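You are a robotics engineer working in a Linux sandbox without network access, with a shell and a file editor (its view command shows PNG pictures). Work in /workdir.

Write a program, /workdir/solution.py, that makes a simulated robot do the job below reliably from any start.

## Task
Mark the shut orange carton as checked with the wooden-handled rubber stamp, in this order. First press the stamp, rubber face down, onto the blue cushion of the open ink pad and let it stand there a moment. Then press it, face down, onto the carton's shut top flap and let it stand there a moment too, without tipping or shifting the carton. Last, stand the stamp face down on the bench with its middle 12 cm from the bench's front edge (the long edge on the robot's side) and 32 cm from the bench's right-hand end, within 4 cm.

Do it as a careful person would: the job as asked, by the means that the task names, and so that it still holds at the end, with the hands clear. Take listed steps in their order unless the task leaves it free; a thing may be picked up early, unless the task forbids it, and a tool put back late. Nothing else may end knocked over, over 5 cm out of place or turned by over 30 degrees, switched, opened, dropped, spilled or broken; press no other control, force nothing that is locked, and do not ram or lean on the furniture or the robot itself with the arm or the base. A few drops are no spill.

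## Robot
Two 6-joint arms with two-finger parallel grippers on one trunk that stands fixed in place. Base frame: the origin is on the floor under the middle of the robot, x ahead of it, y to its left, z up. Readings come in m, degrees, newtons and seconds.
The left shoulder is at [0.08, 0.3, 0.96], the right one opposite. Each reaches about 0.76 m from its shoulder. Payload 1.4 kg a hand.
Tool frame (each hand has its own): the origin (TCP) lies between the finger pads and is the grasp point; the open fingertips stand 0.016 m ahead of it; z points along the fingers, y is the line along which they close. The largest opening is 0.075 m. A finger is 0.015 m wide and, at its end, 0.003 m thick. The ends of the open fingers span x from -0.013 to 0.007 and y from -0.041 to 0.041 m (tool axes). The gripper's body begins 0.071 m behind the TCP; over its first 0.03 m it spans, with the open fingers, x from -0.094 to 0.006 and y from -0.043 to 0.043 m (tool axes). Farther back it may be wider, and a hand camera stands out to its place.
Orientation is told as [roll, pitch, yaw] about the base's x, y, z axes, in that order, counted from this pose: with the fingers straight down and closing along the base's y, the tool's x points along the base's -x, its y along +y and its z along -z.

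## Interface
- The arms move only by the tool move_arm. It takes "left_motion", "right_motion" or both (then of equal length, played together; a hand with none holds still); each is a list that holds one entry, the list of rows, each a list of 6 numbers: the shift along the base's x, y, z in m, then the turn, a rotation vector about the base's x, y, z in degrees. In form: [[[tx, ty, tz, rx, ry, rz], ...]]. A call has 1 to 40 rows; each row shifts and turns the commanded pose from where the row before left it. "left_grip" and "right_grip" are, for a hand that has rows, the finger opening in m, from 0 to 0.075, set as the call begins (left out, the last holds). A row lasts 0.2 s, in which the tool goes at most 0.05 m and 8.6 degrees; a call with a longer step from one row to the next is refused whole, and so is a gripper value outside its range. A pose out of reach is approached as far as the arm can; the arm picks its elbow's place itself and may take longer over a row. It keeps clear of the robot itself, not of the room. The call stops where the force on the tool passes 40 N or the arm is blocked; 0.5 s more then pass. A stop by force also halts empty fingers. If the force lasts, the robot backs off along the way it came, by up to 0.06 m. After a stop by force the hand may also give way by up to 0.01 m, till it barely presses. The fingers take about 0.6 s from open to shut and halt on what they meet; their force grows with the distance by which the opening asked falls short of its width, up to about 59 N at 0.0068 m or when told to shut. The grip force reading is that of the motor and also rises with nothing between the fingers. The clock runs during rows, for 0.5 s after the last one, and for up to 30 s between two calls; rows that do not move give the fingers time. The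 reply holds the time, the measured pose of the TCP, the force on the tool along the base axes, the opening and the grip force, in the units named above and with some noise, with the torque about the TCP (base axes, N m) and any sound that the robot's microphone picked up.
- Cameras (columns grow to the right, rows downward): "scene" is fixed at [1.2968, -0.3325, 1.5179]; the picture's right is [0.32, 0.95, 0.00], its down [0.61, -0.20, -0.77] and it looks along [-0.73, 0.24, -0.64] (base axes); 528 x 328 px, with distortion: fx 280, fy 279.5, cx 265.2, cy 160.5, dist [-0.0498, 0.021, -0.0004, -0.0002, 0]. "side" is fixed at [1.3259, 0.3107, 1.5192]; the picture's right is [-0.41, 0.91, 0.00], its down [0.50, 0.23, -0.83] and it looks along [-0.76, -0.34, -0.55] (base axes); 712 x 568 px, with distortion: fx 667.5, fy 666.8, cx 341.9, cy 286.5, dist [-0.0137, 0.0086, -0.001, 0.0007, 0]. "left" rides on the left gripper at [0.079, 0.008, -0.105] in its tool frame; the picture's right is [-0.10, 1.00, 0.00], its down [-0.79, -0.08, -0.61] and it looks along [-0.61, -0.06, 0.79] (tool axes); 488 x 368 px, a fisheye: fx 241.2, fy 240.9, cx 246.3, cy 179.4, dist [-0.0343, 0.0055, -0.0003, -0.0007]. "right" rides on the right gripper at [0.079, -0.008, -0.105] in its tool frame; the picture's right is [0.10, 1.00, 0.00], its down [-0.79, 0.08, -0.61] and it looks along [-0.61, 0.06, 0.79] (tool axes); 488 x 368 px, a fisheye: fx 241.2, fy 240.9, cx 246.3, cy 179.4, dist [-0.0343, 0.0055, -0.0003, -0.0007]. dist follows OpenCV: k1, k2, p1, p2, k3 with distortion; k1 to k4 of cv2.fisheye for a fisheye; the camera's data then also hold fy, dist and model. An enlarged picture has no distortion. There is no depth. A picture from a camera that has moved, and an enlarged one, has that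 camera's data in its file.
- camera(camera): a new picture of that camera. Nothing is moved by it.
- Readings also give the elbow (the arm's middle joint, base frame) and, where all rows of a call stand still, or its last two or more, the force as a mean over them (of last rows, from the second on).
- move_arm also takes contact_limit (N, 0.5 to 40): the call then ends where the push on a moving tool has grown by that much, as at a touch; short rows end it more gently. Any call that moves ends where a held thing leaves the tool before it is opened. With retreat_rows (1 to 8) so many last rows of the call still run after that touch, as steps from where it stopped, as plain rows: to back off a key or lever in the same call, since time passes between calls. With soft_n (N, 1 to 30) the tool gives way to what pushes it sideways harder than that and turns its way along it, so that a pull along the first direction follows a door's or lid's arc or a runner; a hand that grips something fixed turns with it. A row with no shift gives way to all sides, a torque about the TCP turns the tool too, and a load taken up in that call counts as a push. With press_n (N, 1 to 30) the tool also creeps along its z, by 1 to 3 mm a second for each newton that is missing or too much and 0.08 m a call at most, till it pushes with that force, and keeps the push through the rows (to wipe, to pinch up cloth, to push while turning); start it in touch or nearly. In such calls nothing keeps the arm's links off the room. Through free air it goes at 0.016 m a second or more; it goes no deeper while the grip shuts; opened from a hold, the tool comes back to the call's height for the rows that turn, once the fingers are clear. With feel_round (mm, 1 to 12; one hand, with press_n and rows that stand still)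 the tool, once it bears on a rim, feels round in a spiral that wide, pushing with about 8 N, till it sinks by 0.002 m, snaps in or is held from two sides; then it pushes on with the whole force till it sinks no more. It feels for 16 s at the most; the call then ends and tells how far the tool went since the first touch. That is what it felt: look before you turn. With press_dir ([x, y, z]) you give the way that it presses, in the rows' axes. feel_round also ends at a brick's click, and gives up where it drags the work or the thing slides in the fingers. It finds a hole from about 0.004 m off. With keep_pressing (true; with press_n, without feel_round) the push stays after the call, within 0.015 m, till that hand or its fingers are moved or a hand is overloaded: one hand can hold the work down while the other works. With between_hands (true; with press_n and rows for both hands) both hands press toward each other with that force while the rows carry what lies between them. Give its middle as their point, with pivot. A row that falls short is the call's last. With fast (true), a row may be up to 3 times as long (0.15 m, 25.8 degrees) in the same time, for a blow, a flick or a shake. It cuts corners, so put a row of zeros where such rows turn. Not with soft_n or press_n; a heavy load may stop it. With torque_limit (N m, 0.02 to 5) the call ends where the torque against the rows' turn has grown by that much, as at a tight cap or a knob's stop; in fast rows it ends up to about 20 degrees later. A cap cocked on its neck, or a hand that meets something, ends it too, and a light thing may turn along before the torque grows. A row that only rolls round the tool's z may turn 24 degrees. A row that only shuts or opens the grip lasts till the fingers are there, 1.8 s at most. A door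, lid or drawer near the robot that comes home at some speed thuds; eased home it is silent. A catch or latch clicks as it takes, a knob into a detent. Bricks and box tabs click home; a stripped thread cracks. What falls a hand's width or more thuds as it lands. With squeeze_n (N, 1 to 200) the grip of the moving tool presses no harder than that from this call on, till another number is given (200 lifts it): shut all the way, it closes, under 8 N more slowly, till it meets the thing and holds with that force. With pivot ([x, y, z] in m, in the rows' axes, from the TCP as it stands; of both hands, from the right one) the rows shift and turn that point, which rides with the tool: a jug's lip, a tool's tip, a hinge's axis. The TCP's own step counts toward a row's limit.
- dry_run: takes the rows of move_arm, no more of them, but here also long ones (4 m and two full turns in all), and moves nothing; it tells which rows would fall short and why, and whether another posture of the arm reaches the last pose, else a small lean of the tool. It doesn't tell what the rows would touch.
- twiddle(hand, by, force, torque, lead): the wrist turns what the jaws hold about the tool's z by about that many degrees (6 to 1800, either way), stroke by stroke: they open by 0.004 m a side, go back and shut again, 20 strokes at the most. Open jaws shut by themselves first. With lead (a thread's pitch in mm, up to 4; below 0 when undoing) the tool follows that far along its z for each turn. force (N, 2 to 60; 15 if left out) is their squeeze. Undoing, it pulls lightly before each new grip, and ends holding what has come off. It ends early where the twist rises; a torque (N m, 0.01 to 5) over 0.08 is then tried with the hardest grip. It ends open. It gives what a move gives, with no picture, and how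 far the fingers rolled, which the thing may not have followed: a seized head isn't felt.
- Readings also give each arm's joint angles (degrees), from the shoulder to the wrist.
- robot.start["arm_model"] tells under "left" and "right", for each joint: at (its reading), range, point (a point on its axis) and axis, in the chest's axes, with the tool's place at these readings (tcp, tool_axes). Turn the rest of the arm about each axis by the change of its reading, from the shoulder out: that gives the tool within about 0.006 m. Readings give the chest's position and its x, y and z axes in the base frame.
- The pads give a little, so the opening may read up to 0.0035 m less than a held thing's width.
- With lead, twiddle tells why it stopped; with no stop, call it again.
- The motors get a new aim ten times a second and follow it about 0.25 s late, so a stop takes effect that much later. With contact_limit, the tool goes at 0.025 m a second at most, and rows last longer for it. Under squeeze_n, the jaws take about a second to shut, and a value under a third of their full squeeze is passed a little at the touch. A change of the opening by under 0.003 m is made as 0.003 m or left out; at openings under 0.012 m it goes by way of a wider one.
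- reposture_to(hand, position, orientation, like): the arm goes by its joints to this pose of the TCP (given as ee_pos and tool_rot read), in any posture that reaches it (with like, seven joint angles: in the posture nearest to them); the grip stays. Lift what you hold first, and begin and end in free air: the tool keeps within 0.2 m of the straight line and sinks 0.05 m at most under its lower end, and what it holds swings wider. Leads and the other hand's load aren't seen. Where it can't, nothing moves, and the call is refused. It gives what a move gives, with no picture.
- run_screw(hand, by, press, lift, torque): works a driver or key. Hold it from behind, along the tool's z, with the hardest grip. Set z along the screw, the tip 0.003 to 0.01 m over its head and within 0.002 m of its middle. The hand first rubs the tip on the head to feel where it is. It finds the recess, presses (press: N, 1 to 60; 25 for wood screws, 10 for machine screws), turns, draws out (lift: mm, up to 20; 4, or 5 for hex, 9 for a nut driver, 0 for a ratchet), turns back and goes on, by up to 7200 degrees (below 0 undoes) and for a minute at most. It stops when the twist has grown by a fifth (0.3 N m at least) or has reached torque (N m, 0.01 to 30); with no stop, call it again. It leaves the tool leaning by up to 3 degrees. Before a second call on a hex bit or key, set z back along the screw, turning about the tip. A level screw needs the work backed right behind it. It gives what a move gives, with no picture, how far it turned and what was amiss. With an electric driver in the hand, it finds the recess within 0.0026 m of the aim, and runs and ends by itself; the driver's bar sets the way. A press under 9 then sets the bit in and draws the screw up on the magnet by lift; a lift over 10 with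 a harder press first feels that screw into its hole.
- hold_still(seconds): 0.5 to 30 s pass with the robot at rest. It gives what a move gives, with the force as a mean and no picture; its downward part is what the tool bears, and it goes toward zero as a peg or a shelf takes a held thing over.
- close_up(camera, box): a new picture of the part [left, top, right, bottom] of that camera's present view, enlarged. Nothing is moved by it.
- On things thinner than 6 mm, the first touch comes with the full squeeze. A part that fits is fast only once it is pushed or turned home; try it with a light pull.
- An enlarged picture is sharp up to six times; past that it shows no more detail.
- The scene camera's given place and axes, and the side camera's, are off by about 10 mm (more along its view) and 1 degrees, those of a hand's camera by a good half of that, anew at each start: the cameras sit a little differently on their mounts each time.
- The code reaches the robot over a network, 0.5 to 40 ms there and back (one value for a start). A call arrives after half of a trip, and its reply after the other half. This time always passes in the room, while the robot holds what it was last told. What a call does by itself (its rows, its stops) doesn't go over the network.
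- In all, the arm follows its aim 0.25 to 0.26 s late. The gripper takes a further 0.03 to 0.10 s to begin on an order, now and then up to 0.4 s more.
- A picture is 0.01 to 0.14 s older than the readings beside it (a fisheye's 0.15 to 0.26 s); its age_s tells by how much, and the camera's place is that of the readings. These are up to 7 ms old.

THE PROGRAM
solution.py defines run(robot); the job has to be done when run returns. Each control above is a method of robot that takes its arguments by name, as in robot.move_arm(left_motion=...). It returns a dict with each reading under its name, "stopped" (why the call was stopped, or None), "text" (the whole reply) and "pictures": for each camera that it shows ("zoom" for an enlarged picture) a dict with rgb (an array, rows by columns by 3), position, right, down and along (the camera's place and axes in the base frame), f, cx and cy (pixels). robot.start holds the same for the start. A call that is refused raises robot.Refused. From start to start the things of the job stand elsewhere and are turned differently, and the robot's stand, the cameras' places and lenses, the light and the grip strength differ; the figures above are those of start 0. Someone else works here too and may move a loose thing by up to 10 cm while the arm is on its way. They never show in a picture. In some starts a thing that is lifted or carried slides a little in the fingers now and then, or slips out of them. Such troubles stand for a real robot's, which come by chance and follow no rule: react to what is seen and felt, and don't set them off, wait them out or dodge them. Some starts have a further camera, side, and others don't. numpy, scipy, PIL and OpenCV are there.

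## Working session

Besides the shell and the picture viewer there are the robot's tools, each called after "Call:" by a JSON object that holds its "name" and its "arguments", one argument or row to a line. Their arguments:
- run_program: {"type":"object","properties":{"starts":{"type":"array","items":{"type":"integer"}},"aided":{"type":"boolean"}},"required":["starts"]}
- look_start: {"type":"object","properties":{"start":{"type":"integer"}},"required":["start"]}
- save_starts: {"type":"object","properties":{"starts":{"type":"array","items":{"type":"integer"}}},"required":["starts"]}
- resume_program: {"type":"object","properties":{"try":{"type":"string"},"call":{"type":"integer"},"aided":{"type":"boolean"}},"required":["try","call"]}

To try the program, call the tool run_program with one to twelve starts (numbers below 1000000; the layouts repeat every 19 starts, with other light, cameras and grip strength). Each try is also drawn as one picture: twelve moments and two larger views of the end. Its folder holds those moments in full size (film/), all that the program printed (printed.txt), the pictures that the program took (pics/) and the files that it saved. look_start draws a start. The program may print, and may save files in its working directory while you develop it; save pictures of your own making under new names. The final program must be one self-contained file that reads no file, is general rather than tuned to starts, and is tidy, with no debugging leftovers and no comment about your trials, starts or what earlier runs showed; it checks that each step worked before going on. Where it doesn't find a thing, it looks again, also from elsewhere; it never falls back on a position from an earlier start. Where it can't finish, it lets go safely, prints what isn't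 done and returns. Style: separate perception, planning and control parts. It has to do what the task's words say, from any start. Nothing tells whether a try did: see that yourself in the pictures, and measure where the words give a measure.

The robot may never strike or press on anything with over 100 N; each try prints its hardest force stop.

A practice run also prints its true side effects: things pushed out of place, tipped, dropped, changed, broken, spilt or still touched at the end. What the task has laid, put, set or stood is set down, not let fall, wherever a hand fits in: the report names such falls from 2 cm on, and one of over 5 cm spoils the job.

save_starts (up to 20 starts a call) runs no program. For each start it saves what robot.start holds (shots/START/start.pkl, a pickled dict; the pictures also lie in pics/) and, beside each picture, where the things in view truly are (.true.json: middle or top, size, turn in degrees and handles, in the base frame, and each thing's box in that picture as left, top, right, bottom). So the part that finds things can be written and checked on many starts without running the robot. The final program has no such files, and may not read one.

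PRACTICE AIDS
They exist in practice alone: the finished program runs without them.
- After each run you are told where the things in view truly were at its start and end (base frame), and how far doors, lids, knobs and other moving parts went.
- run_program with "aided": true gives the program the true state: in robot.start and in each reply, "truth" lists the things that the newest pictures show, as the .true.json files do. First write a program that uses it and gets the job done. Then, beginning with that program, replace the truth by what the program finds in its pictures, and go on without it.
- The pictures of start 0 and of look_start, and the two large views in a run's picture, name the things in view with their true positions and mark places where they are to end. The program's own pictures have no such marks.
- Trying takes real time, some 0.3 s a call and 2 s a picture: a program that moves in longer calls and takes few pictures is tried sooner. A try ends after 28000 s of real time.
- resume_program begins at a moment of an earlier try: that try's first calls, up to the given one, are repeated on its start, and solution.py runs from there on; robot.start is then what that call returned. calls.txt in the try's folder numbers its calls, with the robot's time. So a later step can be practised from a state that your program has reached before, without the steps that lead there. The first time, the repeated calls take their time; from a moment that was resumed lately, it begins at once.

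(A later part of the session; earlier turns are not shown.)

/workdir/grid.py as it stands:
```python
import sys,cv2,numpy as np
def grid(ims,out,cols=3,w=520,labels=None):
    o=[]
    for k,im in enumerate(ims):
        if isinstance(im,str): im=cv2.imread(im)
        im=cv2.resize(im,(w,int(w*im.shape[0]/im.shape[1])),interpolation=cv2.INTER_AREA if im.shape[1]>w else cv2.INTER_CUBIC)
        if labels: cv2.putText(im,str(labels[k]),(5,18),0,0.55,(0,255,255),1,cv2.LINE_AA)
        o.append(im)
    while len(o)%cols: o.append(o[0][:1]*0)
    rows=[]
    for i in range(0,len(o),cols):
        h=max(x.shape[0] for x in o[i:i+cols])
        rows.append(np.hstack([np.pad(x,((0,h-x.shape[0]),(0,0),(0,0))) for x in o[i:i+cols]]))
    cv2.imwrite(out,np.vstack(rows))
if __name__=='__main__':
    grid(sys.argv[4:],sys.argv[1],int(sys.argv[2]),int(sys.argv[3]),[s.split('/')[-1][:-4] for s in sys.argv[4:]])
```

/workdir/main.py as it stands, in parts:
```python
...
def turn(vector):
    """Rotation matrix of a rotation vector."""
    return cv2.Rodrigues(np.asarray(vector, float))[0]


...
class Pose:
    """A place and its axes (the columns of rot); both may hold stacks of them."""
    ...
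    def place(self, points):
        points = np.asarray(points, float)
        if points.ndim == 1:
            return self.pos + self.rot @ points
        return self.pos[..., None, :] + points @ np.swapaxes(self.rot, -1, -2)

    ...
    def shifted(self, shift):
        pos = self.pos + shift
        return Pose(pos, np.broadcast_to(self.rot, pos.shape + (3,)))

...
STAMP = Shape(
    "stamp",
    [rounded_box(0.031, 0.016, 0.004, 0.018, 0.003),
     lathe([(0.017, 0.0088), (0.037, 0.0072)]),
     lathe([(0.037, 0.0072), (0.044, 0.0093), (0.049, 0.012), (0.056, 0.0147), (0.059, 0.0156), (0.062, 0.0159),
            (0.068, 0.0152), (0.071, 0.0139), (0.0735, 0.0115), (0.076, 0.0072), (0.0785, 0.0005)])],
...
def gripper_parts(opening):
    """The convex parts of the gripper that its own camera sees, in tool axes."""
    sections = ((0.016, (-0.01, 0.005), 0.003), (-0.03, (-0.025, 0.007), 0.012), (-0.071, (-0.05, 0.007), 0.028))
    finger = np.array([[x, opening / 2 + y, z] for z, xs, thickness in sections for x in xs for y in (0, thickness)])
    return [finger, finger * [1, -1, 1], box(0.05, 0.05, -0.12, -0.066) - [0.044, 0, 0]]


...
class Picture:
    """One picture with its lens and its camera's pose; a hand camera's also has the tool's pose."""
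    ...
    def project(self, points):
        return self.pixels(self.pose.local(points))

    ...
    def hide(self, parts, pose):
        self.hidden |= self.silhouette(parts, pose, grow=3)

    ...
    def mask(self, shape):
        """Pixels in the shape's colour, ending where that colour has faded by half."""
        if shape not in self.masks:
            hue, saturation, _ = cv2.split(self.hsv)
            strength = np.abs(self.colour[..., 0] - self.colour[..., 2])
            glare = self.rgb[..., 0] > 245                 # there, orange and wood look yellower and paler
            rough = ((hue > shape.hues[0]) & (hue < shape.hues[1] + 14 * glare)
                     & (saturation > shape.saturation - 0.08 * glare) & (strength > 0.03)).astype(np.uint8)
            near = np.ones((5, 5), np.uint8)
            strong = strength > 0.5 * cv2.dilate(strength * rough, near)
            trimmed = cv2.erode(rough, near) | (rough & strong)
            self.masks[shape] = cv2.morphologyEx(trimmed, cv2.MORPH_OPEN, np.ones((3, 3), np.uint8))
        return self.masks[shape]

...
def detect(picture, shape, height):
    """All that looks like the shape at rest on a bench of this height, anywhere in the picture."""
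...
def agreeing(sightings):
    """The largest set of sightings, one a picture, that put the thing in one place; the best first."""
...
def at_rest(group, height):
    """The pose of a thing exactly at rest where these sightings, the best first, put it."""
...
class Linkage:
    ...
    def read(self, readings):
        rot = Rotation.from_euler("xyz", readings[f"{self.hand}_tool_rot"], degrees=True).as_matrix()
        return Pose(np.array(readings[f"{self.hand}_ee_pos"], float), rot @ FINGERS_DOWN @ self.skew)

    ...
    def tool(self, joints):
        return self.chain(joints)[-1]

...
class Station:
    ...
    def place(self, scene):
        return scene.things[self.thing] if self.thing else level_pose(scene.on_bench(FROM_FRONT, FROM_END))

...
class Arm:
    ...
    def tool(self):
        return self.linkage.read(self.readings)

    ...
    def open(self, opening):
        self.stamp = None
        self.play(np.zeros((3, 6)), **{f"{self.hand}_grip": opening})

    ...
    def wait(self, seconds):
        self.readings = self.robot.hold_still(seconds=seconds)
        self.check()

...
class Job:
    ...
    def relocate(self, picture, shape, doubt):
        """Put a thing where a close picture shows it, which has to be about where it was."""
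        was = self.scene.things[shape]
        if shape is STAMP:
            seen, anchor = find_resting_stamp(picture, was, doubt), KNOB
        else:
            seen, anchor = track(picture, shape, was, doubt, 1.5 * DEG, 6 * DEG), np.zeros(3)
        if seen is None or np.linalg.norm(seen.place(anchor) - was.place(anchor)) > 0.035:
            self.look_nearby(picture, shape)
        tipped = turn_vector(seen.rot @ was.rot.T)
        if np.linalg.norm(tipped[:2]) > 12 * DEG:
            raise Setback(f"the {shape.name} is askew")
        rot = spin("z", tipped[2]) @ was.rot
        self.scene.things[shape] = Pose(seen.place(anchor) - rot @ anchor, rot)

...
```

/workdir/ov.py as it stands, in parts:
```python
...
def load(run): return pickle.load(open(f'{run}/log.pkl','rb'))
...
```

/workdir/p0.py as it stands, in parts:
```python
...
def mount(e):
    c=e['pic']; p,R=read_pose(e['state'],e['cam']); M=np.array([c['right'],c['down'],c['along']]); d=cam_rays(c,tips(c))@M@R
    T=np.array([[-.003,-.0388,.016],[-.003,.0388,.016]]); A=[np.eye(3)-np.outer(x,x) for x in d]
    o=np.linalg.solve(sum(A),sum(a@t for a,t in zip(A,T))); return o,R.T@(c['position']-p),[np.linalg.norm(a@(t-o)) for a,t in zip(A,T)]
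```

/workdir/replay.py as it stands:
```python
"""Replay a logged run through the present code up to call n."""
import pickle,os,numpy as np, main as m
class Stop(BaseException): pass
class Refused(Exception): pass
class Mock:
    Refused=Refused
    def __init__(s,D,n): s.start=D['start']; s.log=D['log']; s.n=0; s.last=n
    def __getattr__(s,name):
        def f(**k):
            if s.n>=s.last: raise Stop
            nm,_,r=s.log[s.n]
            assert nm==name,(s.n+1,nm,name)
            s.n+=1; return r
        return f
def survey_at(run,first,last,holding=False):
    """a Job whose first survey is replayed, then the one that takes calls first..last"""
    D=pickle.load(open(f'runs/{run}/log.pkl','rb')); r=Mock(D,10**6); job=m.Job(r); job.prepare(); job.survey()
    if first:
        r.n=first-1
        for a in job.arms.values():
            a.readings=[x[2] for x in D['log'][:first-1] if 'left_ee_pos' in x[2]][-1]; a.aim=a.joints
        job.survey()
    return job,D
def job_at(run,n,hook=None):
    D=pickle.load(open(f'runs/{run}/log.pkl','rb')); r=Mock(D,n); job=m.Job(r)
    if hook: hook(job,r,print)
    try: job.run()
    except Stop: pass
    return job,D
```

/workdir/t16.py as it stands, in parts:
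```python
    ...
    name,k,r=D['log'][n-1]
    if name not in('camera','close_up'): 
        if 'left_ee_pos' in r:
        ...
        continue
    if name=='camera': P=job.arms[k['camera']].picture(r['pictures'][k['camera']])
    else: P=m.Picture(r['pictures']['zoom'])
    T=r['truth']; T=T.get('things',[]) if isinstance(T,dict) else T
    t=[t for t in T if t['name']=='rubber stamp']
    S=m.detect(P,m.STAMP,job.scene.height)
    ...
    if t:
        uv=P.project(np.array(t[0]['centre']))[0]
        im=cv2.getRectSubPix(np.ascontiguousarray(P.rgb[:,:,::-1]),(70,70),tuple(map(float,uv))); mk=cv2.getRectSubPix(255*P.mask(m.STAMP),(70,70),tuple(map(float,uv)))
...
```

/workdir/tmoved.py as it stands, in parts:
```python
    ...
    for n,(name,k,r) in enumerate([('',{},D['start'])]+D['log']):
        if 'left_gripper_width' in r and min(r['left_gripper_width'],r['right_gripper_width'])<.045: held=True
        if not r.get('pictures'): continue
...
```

View /workdir/v/a.png

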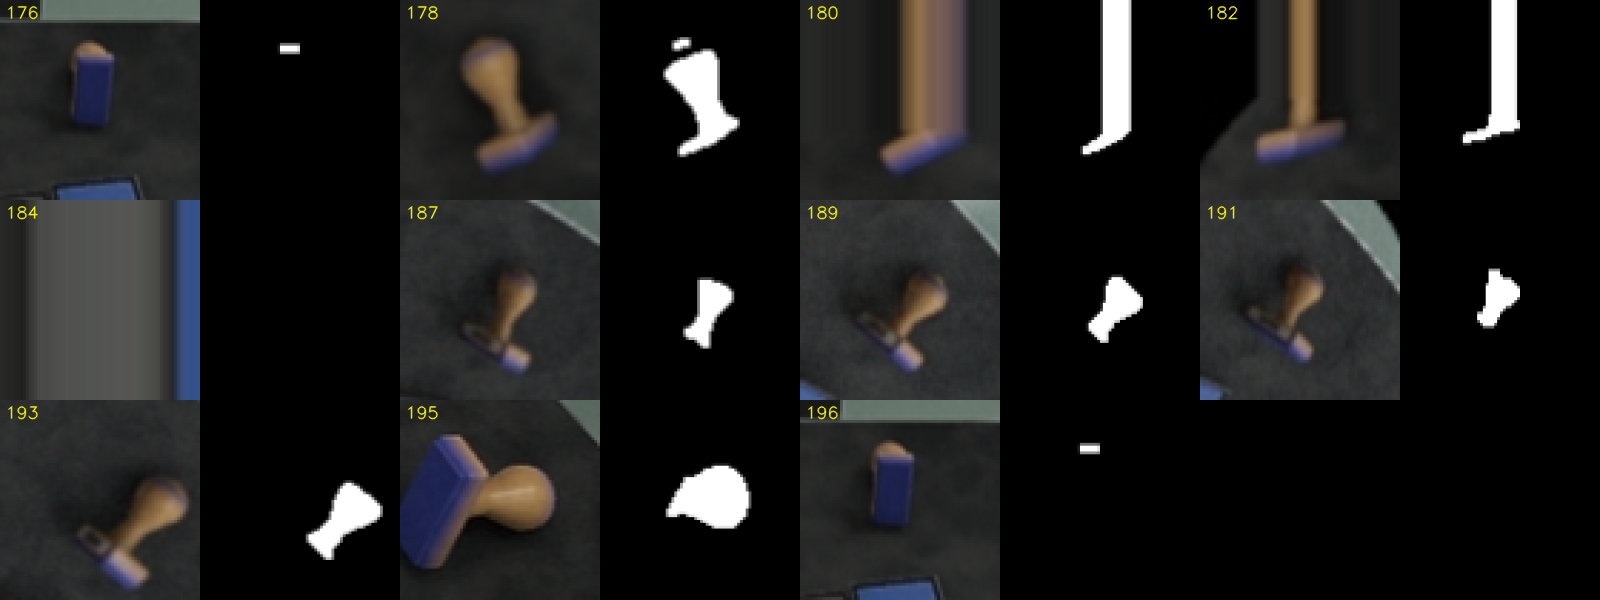

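```bash
cd /workdir && cat > mkset.py <<'E'
"""collect survey pictures (after the first survey, and first) with truth"""
import pickle,glob,numpy as np, main as m
from replay import Mock
S=[]
for f in sorted(glob.glob('runs/01[1-9]*/log.pkl')+glob.glob('runs/021*/log.pkl')):
    D=pickle.load(open(f,'rb')); run=f[5:-8]
    tr=open(f'runs/{run}/trace.txt').read().split('\n')
    ends=[int(l[1:4]) for l in tr if '] survey h' in l]
    if len(ends)<2: continue
    job=m.Job(Mock(D,0))
    mounts=[np.array(l[l.rfind('[')+1:-1].split(),float)/1000 for l in tr if '] mount [' in l]
    sk=[l for l in tr if '] survey h' in l][0]; sk=sk[sk.find('} [array('):]; sk=eval(sk[2:].replace('array','np.array'))
    for L,mt,s in zip(job.linkages,mounts,sk):
        L.mount=L.mount.shifted(mt); L.skew=m.turn(s*m.DEG)
    for i,e in enumerate(ends):
        if i==0 and not run.startswith(('013','016')): continue
        pics=[]; n=e; t=None
        while n>0 and len(pics)<(10 if any(l.startswith(f'[{e-20:3d}') and 'few' in l for l in tr) else 6):
            name,k,r=D['log'][n-1]
            if name in('camera','close_up'):
                if name=='close_up' and (k['camera'] in m.HANDS or n<e-1): break
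                T=r['truth']; T=T.get('things',[]) if isinstance(T,dict) else T
                t=t or next((x for x in T if x['name']=='rubber stamp'),None)
                if name=='camera':
                    a=job.arms[k['camera']]; a.readings=[x[2] for x in D['log'][:n] if 'left_ee_pos' in x[2]][-1]
                    pics.append((r['pictures'][k['camera']],a.tool@a.linkage.mount,a.hand,a.tool,a.opening))
                else: pics.append((r['pictures']['zoom'],None,None,None,None))
            elif name=='hold_still' or 'left_grip' in k or 'right_grip' in k: break
            n-=1
        if t: S.append((run,e,i,t,[(d,p and (p.pos,p.rot),h,tl and (tl.pos,tl.rot),o) for d,p,h,tl,o in pics]))
print(len(S),[(s[0],s[1],s[3].get('tilt'),len(s[4])) for s in S])
pickle.dump(S,open('v/set.pkl','wb'))
E
python mkset.py; cat > tset.py <<'E'
import pickle,sys,numpy as np,importlib
from multiprocessing import Pool
m=importlib.import_module(sys.argv[1])
np.set_printoptions(precision=0,suppress=True,linewidth=190)
S=pickle.load(open('v/set.pkl','rb'))
def pics(s):
    out=[]
    for d,p,h,tl,o in s[4]:
        P=m.Picture(d,p and m.Pose(*p),h,tl and m.Pose(*tl))
        if h: P.hide(m.gripper_parts(o),P.tool)
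        out.append(P)
    return out
def one(i):
    s=S[i]; t=s[3]; g=m.agreeing([x for P in pics(s) for x in m.detect(P,m.STAMP,.76)])
    if not g: return f"{s[0]}:{s[1]} t{t['tilt']} NONE"
    p=m.at_rest(g,.76)
    return f"{s[0][:3]}_{s[0][9:]}:{s[1]} t{t['tilt']} lean {p.lean/m.DEG:.0f} n {len(g)}/{len(s[4])} sc {np.mean([x.score for x in g]):.2f} err {1000*np.linalg.norm((p.place([0,0,.039])-t['centre'])[:2]):.0f}"
if __name__=='__main__':
    import cv2; cv2.setNumThreads(1)
    with Pool(2) as p: print('\n'.join(p.map(one,range(len(S)))))
E
time OMP_NUM_THREADS=1 python tset.py main > v/base.txt; cat v/base.txt | column -c 200
```

```text
93 [('011_start15', 109, 0, 6), ('011_start2', 84, 43, 6), ('011_start2', 156, 0, 6), ('012_start11', 62, 38, 6), ('012_start11', 89, 36, 6), ('012_start11', 105, 35, 6), ('012_start11', 121, 32, 6), ('012_start11', 137, 29, 6), ('012_start11', 195, 39, 6), ('012_start11', 221, 38, 6), ('012_start11', 248, 37, 6), ('012_start11', 276, 34, 6), ('012_start4', 61, 34, 6), ('012_start4', 89, 33, 6), ('012_start4', 161, 0, 6), ('012_start6', 64, 52, 6), ('012_start6', 93, 52, 6), ('012_start6', 125, 53, 6), ('012_start6', 154, 53, 6), ('012_start6', 183, 54, 6), ('012_start6', 213, 54, 6), ('012_start6', 243, 54, 6), ('012_start6', 272, 54, 6), ('012_start6', 302, 53, 6), ('013_start22', 22, 0, 6), ('013_start22', 107, 0, 6), ('013_start24', 22, 0, 6), ('013_start24', 124, 0, 6), ('013_start25', 22, 0, 6), ('013_start25', 120, 0, 6), ('013_start28', 22, 0, 6), ('013_start28', 139, 0, 6), ('013_start30', 22, 0, 6), ('013_start30', 110, 0, 6), ('013_start31', 22, 0, 6), ('013_start31', 110, 0, 6), ('014_start41', 115, 0, 6), ('014_start45', 136, 89, 10), ('014_start45', 171, 89, 10), ('014_start45', 232, 0, 10), ('014_start48', 109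, 0, 6), ('014_start51', 204, 0, 10), ('014_start51', 267, 0, 10), ('014_start54', 107, 0, 6), ('014_start55', 43, 0, 6), ('014_start57', 111, 0, 6), ('016_start45', 22, 0, 6), ('016_start45', 118, 0, 6), ('016_start55', 22, 0, 6), ('016_start55', 112, 0, 6), ('016_start56', 22, 0, 6), ('016_start56', 84, 21, 6), ('016_start56', 137, 0, 6), ('017_start12', 97, 0, 6), ('017_start12', 171, 0, 6), ('017_start3', 54, 89, 6), ('017_start3', 118, 0, 10), ('017_start3', 217, 0, 6), ('017_start7', 54, 89, 6), ('017_start7', 176, 0, 6), ('017_start9', 101, 108, 10), ('017_start9', 133, 108, 10), ('017_start9', 165, 108, 10), ('017_start9', 197, 108, 10), ('017_start9', 209, 108, 6), ('017_start9', 225, 108, 6), ('017_start9', 257, 108, 10), ('017_start9', 302, 108, 10), ('018_start9', 101, 108, 10), ('018_start9', 137, 108, 10), ('018_start9', 173, 108, 10), ('018_start9', 191, 108, 6), ('018_start9', 227, 108, 10), ('018_start9', 263, 108, 10), ('018_start9', 279, 108, 6), ('018_start9', 315, 108, 10), ('018_start9', 333, 108, 6), ('019_start10', 74, 89, 6), ('019_start10', 92, 89, 6), ('019_start10', 201, 0, 6), ('019_start13', 55, 96, 6), ('019_start13', 221, 0, 6), ('019_start16', 94, 108, 10), ('019_start16', 147, 108, 10), ('019_start16', 196, 108, 10), ('019_start16', 232, 108, 10), ('019_start16', 268, 108, 10), ('019_start16', 304, 108, 10), ('019_start16', 340, 108, 10), ('019_start16', 391, 108, 10), ('019_start3', 54, 89, 6), ('019_start3', 161, 0, 6), ('021_start100', 209, 0, 6)]
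real	1m40.923s
user	3m11.731s
sys	0m1.594s
bash: column: command not found
```

```bash
cd /workdir && python - <<'E'
import pickle
S=pickle.load(open('v/set.pkl','rb'))
S=[s for s in S if s[3]['tilt'] in (0,89,96,108) and not (s[0]=='018_start9' and s[1]>140) and not (s[0]=='017_start9' and s[1]>170)]
pickle.dump(S,open('v/set.pkl','wb')); print(len(S))
E
OMP_NUM_THREADS=1 python tset.py main > v/base.txt; paste - - < v/base.txt
python - <<'E'
import pickle,sys,numpy as np,cv2
sys.argv=['','main']; sys.path.insert(0,'/workdir')
from tset import *
s=[s for s in S if s[0]=='019_start16'][2]
P=pics(s)
for p in (P[1],P[2],P[9]):
    u,v=p.project(np.array(s[3]['centre']))[0].astype(int)
    print(p.hsv[v-12:v+22:2,u-22:u+14:2,0].round().astype(int)); print((100*p.hsv[v-12:v+22:2,u-22:u+14:2,1]).round().astype(int)); break
E
```

```text
59
011_15:109 t0 lean 0 n 6/6 sc 0.76 err 16	011_2:156 t0 lean 0 n 4/6 sc 0.76 err 19
012_4:161 t0 lean 0 n 5/6 sc 0.70 err 13	013_22:22 t0 lean 0 n 6/6 sc 0.91 err 20
013_22:107 t0 lean 0 n 5/6 sc 0.77 err 27	013_24:22 t0 lean 0 n 6/6 sc 0.98 err 5
013_24:124 t0 lean 0 n 5/6 sc 0.75 err 32	013_25:22 t0 lean 0 n 6/6 sc 0.92 err 11
013_25:120 t0 lean 0 n 4/6 sc 0.69 err 26	013_28:22 t0 lean 0 n 5/6 sc 0.95 err 24
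013_28:139 t0 lean 0 n 5/6 sc 0.72 err 38	013_30:22 t0 lean 0 n 6/6 sc 0.94 err 14
013_30:110 t0 lean 0 n 4/6 sc 0.75 err 22	013_31:22 t0 lean 0 n 6/6 sc 0.93 err 18
013_31:110 t0 lean 0 n 5/6 sc 0.74 err 45	014_41:115 t0 lean 0 n 4/6 sc 0.76 err 17
014_45:136 t89 lean 108 n 4/10 sc 0.62 err 19	014_45:171 t89 lean 90 n 5/10 sc 0.61 err 51
014_45:232 t0 lean 0 n 9/10 sc 0.75 err 25	014_48:109 t0 lean 0 n 6/6 sc 0.72 err 18
014_51:204 t0 lean 0 n 8/10 sc 0.74 err 36	014_51:267 t0 lean 0 n 8/10 sc 0.71 err 33
014_54:107 t0 lean 0 n 5/6 sc 0.71 err 29	014_55:43 t0 lean 0 n 6/6 sc 0.98 err 24
014_57:111 t0 lean 0 n 5/6 sc 0.75 err 40	016_45:22 t0 lean 0 n 6/6 sc 0.98 err 20
016_45:118 t0 lean 0 n 6/6 sc 0.76 err 34	016_55:22 t0 lean 0 n 6/6 sc 0.97 err 30
016_55:112 t0 lean 0 n 6/6 sc 0.77 err 23	016_56:22 t0 lean 0 n 6/6 sc 0.97 err 21
016_56:137 t0 lean 0 n 6/6 sc 0.71 err 20	017_12:97 t0 lean 0 n 6/6 sc 0.76 err 40
017_12:171 t0 lean 0 n 6/6 sc 0.69 err 35	017_3:54 t89 lean 90 n 6/6 sc 0.95 err 9
017_3:118 t0 lean 0 n 5/10 sc 0.64 err 47	017_3:217 t0 lean 0 n 6/6 sc 0.72 err 15
017_7:54 t89 lean 90 n 6/6 sc 0.90 err 14	017_7:176 t0 lean 0 n 5/6 sc 0.75 err 35
017_9:101 t108 lean 108 n 1/10 sc 0.70 err 60	017_9:133 t108 lean 108 n 2/10 sc 0.61 err 38
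017_9:165 t108 lean 108 n 2/10 sc 0.76 err 30	018_9:101 t108 lean 108 n 1/10 sc 0.70 err 60
018_9:137 t108 lean 108 n 1/10 sc 0.63 err 62	019_10:74 t89 lean 90 n 2/6 sc 0.51 err 41
019_10:92 t89 lean 90 n 3/6 sc 0.55 err 39	019_10:201 t0 lean 0 n 5/6 sc 0.73 err 35
019_13:55 t96 lean 90 n 3/6 sc 0.65 err 27	019_13:221 t0 lean 0 n 6/6 sc 0.71 err 31
019_16:94 t108 lean 108 n 2/10 sc 0.57 err 76	019_16:147 t108 lean 108 n 2/10 sc 0.61 err 20
019_16:196 t108 lean 0 n 1/10 sc 0.64 err 70	019_16:232 t108 lean 0 n 1/10 sc 0.60 err 70
019_16:268 t108 lean 0 n 1/10 sc 0.61 err 71	019_16:304 t108 lean 0 n 1/10 sc 0.63 err 69
019_16:340 t108 lean 0 n 1/10 sc 0.54 err 66	019_16:391 t108 lean 0 n 1/10 sc 0.61 err 69
019_3:54 t89 lean 90 n 6/6 sc 0.94 err 7	019_3:161 t0 lean 0 n 6/6 sc 0.70 err 12
021_100:209 t0 lean 0 n 5/6 sc 0.74 err 39	
[[232 233 237 237 237 250 317  20  28  39 127  58  26  30  30  33  35  27]
 [232 233 236 237 237 241 256 342  22  27  38  31  30  31  31  32  33  29]
 [232 232 233 236 236 236 244 293  15  27  34  31  31  32  32  34  33  33]
 [232 232 233 233 234 237 248 312  18  28  32  31  32  32  33  34  33  34]
 [233 232 234 234 235 240 263   3  24  31  32  31  33  33  34  34  35  34]
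 [232 233 233 233 236 248 317  21  29  33  33  33  33  33  34  34  35  34]
 [231 232 233 234 241 269   8  28  33  34  34  34  33  35  34  34  34  34]
 [233 233 235 237 250 327  22  32  33  34  34  34  34  34  33  34  34  34]
 [234 233 236 241 273   8  27  33  33  33  33  34  33  33  34  33  33  34]
 [232 234 238 251 326  19  29  34  33  34  33  33  34  34  34  33  33  34]
 [232 235 242 276   5  21  18  24   7  28  36  31  34  35  33  33  33  32]
 [234 240 253 335  17  22  30  65  64  71  23  16  30  35  36  34  33  32]
 [234 242 282   8  21  21 185 152 140 131 294 199  95  41  33  39  33  36]
 [238 254 340  16  19 179 194 189 207 140 122 101 158 178 163 184 126 181]
 [245 286  12  22  19 170 195 163 191 151 171 219 226 189 213 156  26 200]
 [256 351  23  28 219 197 188 157 253 198 231 201 122 154 202 181 136 177]
 [286  16  25  54 146 192 179 202 156 168 164  79 143 145 168 210 127 174]]
[[63 63 59 52 49 33 16 27 32 18  3  3 17 34 41 41 33 23]
 [64 64 62 57 54 44 29 17 25 31 16 32 36 44 46 45 41 31]
 [65 66 64 63 56 53 32 16 23 30 40 44 51 52 52 52 51 47]
 [64 66 64 65 59 54 37 17 30 45 49 54 54 53 52 51 49 50]
 [64 65 65 64 57 45 27 19 40 50 53 52 50 48 45 43 41 43]
 [64 64 65 58 52 36 18 31 44 50 44 40 38 36 36 37 37 41]
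 [66 66 63 58 43 24 23 42 47 49 42 41 41 41 41 41 41 44]
 [65 65 59 54 34 17 34 47 52 51 49 48 48 48 48 48 48 49]
 [65 62 58 42 23 23 41 48 49 53 53 53 53 52 52 52 51 53]
 [65 58 52 34 18 27 41 52 58 55 52 55 54 53 53 54 53 53]
 [62 58 42 23 21 30 73 41 35 64 58 48 51 55 55 54 53 51]
 [62 49 33 18 24 46 31 13 12  9 22 53 49 47 47 47 45 39]
 [60 40 20 22 27 30  7  8 13 10  6  5  9 49 57 50 44 20]
 [48 32 17 23 32  3  3  1  3  7  6  5 14 12  6  6  1  5]
 [40 18 23 26 12  6  7  8  5 12  8  5  5  7  9  1  4  3]
 [30 16 25 24  5  9 11  9  6  6  4  8  4  2  1  7  5  3]
 [17 24 27  7  7  7  5  4  9  4  3  3  5  4  2  6  4  7]]
```

```bash
cd /workdir && python - <<'E'
s=open('main.py').read()
old='''            self.masks[shape] = cv2.morphologyEx(trimmed, cv2.MORPH_OPEN, np.ones((3, 3), np.uint8))
'''
new='''            if shape is STAMP:
                inky = ((hue > HUE) | (hue < shape.hues[0] + 5)) & (saturation > 0.13) & (saturation < np.where(hue > 300, 0.42, np.where(hue > 200, 0.7, 0.42)))
                inky = cv2.morphologyEx((inky | (trimmed > 0)).astype(np.uint8), cv2.MORPH_OPEN, np.ones((2, 2), np.uint8), anchor=(0, 0)) if 0 else inky
                seed = cv2.morphologyEx(trimmed, cv2.MORPH_OPEN, np.ones((3, 3), np.uint8))
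                trimmed = ndimage.binary_dilation(seed, np.ones((3, 3)), ITER, inky | (trimmed > 0)).astype(np.uint8)
'''+old
for name,h,it in (('va',242,12),('vb',229,12)):
    open(name+'.py','w').write(s.replace(old,new.replace('HUE',str(h)).replace('ITER',str(it))))
E
OMP_NUM_THREADS=1 python tset.py va > v/va.txt;OMP_NUM_THREADS=1 python tset.py vb > v/vb.txt; paste v/base.txt <(cut -d' ' -f3- v/va.txt) <(cut -d' ' -f3- v/vb.txt)
```

```text
011_15:109 t0 lean 0 n 6/6 sc 0.76 err 16	lean 0 n 6/6 sc 0.72 err 3	lean 0 n 6/6 sc 0.72 err 3
011_2:156 t0 lean 0 n 4/6 sc 0.76 err 19	lean 0 n 6/6 sc 0.78 err 7	lean 0 n 6/6 sc 0.79 err 7
012_4:161 t0 lean 0 n 5/6 sc 0.70 err 13	lean 0 n 6/6 sc 0.66 err 6	lean 0 n 6/6 sc 0.66 err 6
013_22:22 t0 lean 0 n 6/6 sc 0.91 err 20	lean 0 n 6/6 sc 0.91 err 20	lean 0 n 6/6 sc 0.91 err 20
013_22:107 t0 lean 0 n 5/6 sc 0.77 err 27	lean 0 n 5/6 sc 0.73 err 2	lean 0 n 5/6 sc 0.74 err 2
013_24:22 t0 lean 0 n 6/6 sc 0.98 err 5	lean 0 n 6/6 sc 0.92 err 3	lean 0 n 6/6 sc 0.92 err 3
013_24:124 t0 lean 0 n 5/6 sc 0.75 err 32	lean 0 n 5/6 sc 0.81 err 19	lean 0 n 5/6 sc 0.81 err 19
013_25:22 t0 lean 0 n 6/6 sc 0.92 err 11	lean 0 n 6/6 sc 0.91 err 11	lean 0 n 6/6 sc 0.91 err 11
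013_25:120 t0 lean 0 n 4/6 sc 0.69 err 26	lean 0 n 6/6 sc 0.82 err 16	lean 0 n 6/6 sc 0.82 err 16
013_28:22 t0 lean 0 n 5/6 sc 0.95 err 24	lean 0 n 5/6 sc 0.94 err 24	lean 0 n 5/6 sc 0.94 err 24
013_28:139 t0 lean 0 n 5/6 sc 0.72 err 38	lean 0 n 6/6 sc 0.79 err 13	lean 0 n 6/6 sc 0.78 err 13
013_30:22 t0 lean 0 n 6/6 sc 0.94 err 14	lean 0 n 6/6 sc 0.94 err 12	lean 0 n 6/6 sc 0.94 err 12
013_30:110 t0 lean 0 n 4/6 sc 0.75 err 22	lean 0 n 5/6 sc 0.81 err 19	lean 0 n 5/6 sc 0.81 err 19
013_31:22 t0 lean 0 n 6/6 sc 0.93 err 18	lean 0 n 6/6 sc 0.87 err 12	lean 0 n 6/6 sc 0.87 err 12
013_31:110 t0 lean 0 n 5/6 sc 0.74 err 45	lean 0 n 6/6 sc 0.72 err 4	lean 0 n 6/6 sc 0.72 err 4
014_41:115 t0 lean 0 n 4/6 sc 0.76 err 17	lean 0 n 6/6 sc 0.77 err 6	lean 0 n 6/6 sc 0.77 err 6
014_45:136 t89 lean 108 n 4/10 sc 0.62 err 19	lean 90 n 7/10 sc 0.86 err 6	lean 90 n 7/10 sc 0.77 err 13
014_45:171 t89 lean 90 n 5/10 sc 0.61 err 51	lean 90 n 7/10 sc 0.85 err 9	lean 90 n 7/10 sc 0.74 err 16
014_45:232 t0 lean 0 n 9/10 sc 0.75 err 25	lean 0 n 2/10 sc 0.76 err 9	lean 0 n 2/10 sc 0.76 err 9
014_48:109 t0 lean 0 n 6/6 sc 0.72 err 18	lean 0 n 6/6 sc 0.77 err 7	lean 0 n 6/6 sc 0.76 err 7
014_51:204 t0 lean 0 n 8/10 sc 0.74 err 36	NONE	NONE
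014_51:267 t0 lean 0 n 8/10 sc 0.71 err 33	lean 0 n 3/10 sc 0.75 err 9	lean 0 n 3/10 sc 0.74 err 9
014_54:107 t0 lean 0 n 5/6 sc 0.71 err 29	lean 0 n 6/6 sc 0.82 err 20	lean 0 n 6/6 sc 0.83 err 22
014_55:43 t0 lean 0 n 6/6 sc 0.98 err 24	lean 0 n 6/6 sc 0.98 err 24	lean 0 n 6/6 sc 0.98 err 24
014_57:111 t0 lean 0 n 5/6 sc 0.75 err 40	lean 0 n 6/6 sc 0.80 err 5	lean 0 n 6/6 sc 0.80 err 5
016_45:22 t0 lean 0 n 6/6 sc 0.98 err 20	lean 0 n 6/6 sc 0.98 err 20	lean 0 n 6/6 sc 0.98 err 20
016_45:118 t0 lean 0 n 6/6 sc 0.76 err 34	lean 0 n 6/6 sc 0.77 err 9	lean 0 n 6/6 sc 0.77 err 9
016_55:22 t0 lean 0 n 6/6 sc 0.97 err 30	lean 0 n 6/6 sc 0.97 err 30	lean 0 n 6/6 sc 0.97 err 30
016_55:112 t0 lean 0 n 6/6 sc 0.77 err 23	lean 0 n 6/6 sc 0.70 err 6	lean 0 n 6/6 sc 0.70 err 6
016_56:22 t0 lean 0 n 6/6 sc 0.97 err 21	lean 0 n 6/6 sc 0.97 err 21	lean 0 n 6/6 sc 0.97 err 21
016_56:137 t0 lean 0 n 6/6 sc 0.71 err 20	lean 0 n 6/6 sc 0.74 err 12	lean 0 n 6/6 sc 0.74 err 12
017_12:97 t0 lean 0 n 6/6 sc 0.76 err 40	lean 0 n 6/6 sc 0.87 err 5	lean 0 n 6/6 sc 0.87 err 7
017_12:171 t0 lean 0 n 6/6 sc 0.69 err 35	lean 0 n 6/6 sc 0.73 err 8	lean 0 n 6/6 sc 0.73 err 8
017_3:54 t89 lean 90 n 6/6 sc 0.95 err 9	lean 90 n 6/6 sc 0.95 err 9	lean 90 n 6/6 sc 0.95 err 9
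017_3:118 t0 lean 0 n 5/10 sc 0.64 err 47	lean 0 n 6/10 sc 0.90 err 6	lean 0 n 6/10 sc 0.86 err 5
017_3:217 t0 lean 0 n 6/6 sc 0.72 err 15	lean 0 n 5/6 sc 0.86 err 7	lean 0 n 5/6 sc 0.86 err 8
017_7:54 t89 lean 90 n 6/6 sc 0.90 err 14	lean 90 n 6/6 sc 0.86 err 10	lean 90 n 6/6 sc 0.86 err 10
017_7:176 t0 lean 0 n 5/6 sc 0.75 err 35	lean 0 n 6/6 sc 0.78 err 9	lean 0 n 6/6 sc 0.77 err 9
017_9:101 t108 lean 108 n 1/10 sc 0.70 err 60	lean 90 n 3/10 sc 0.84 err 33	lean 108 n 7/10 sc 0.83 err 25
017_9:133 t108 lean 108 n 2/10 sc 0.61 err 38	lean 108 n 3/10 sc 0.84 err 33	lean 108 n 7/10 sc 0.82 err 28
017_9:165 t108 lean 108 n 2/10 sc 0.76 err 30	lean 108 n 3/10 sc 0.88 err 40	lean 108 n 8/10 sc 0.82 err 7
018_9:101 t108 lean 108 n 1/10 sc 0.70 err 60	lean 90 n 3/10 sc 0.84 err 33	lean 108 n 7/10 sc 0.83 err 25
018_9:137 t108 lean 108 n 1/10 sc 0.63 err 62	lean 108 n 3/10 sc 0.88 err 33	lean 108 n 7/10 sc 0.82 err 27
019_10:74 t89 lean 90 n 2/6 sc 0.51 err 41	lean 90 n 5/6 sc 0.81 err 13	lean 90 n 5/6 sc 0.83 err 19
019_10:92 t89 lean 90 n 3/6 sc 0.55 err 39	lean 90 n 5/6 sc 0.83 err 4	lean 90 n 6/6 sc 0.80 err 7
019_10:201 t0 lean 0 n 5/6 sc 0.73 err 35	lean 0 n 5/6 sc 0.80 err 13	lean 0 n 5/6 sc 0.81 err 13
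019_13:55 t96 lean 90 n 3/6 sc 0.65 err 27	lean 90 n 3/6 sc 0.68 err 38	lean 90 n 3/6 sc 0.68 err 38
019_13:221 t0 lean 0 n 6/6 sc 0.71 err 31	lean 0 n 5/6 sc 0.75 err 10	lean 0 n 5/6 sc 0.75 err 11
019_16:94 t108 lean 108 n 2/10 sc 0.57 err 76	lean 108 n 6/10 sc 0.78 err 11	lean 108 n 8/10 sc 0.73 err 6
019_16:147 t108 lean 108 n 2/10 sc 0.61 err 20	lean 108 n 6/10 sc 0.84 err 11	lean 108 n 7/10 sc 0.74 err 7
019_16:196 t108 lean 0 n 1/10 sc 0.64 err 70	lean 108 n 6/10 sc 0.86 err 12	lean 108 n 7/10 sc 0.78 err 8
019_16:232 t108 lean 0 n 1/10 sc 0.60 err 70	lean 108 n 6/10 sc 0.82 err 24	lean 108 n 7/10 sc 0.76 err 12
019_16:268 t108 lean 0 n 1/10 sc 0.61 err 71	lean 108 n 5/10 sc 0.79 err 16	lean 108 n 8/10 sc 0.73 err 1
019_16:304 t108 lean 0 n 1/10 sc 0.63 err 69	lean 108 n 5/10 sc 0.86 err 22	lean 108 n 7/10 sc 0.76 err 9
019_16:340 t108 lean 0 n 1/10 sc 0.54 err 66	lean 108 n 6/10 sc 0.80 err 8	lean 108 n 7/10 sc 0.70 err 3
019_16:391 t108 lean 0 n 1/10 sc 0.61 err 69	lean 108 n 6/10 sc 0.86 err 18	lean 108 n 7/10 sc 0.76 err 1
019_3:54 t89 lean 90 n 6/6 sc 0.94 err 7	lean 90 n 6/6 sc 0.94 err 7	lean 90 n 6/6 sc 0.94 err 7
019_3:161 t0 lean 0 n 6/6 sc 0.70 err 12	lean 0 n 6/6 sc 0.81 err 6	lean 0 n 6/6 sc 0.81 err 6
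021_100:209 t0 lean 0 n 5/6 sc 0.74 err 39	lean 0 n 6/6 sc 0.85 err 7	lean 0 n 6/6 sc 0.84 err 7
```

```bash
cd /workdir && cat > tview.py <<'E'
import sys,cv2
from tset import *
from grid import grid
L=[];lab=[]
for key in sys.argv[2:]:
    s=[s for s in S if f'{s[0]}:{s[1]}'==key][0]
    for p in pics(s):
        uv,ok=p.project(np.array(s[3]['centre']))
        if not ok: continue
        im=cv2.getRectSubPix(np.ascontiguousarray(p.rgb[:,:,::-1]),(80,80),tuple(map(float,uv))); mk=cv2.getRectSubPix(255*p.mask(m.STAMP),(80,80),tuple(map(float,uv)))
        L+=[cv2.resize(np.hstack([im,np.dstack([mk]*3)]),None,fx=3,fy=3,interpolation=0)]; lab.append(key[4:]+str([round(float(x.score),2) for x in m.detect(p,m.STAMP,.76)]))
grid(L,'v/a.png',4,400,lab)
E
python tview.py vb 014_start51:204 014_start45:232
```

```text
(no output)
```

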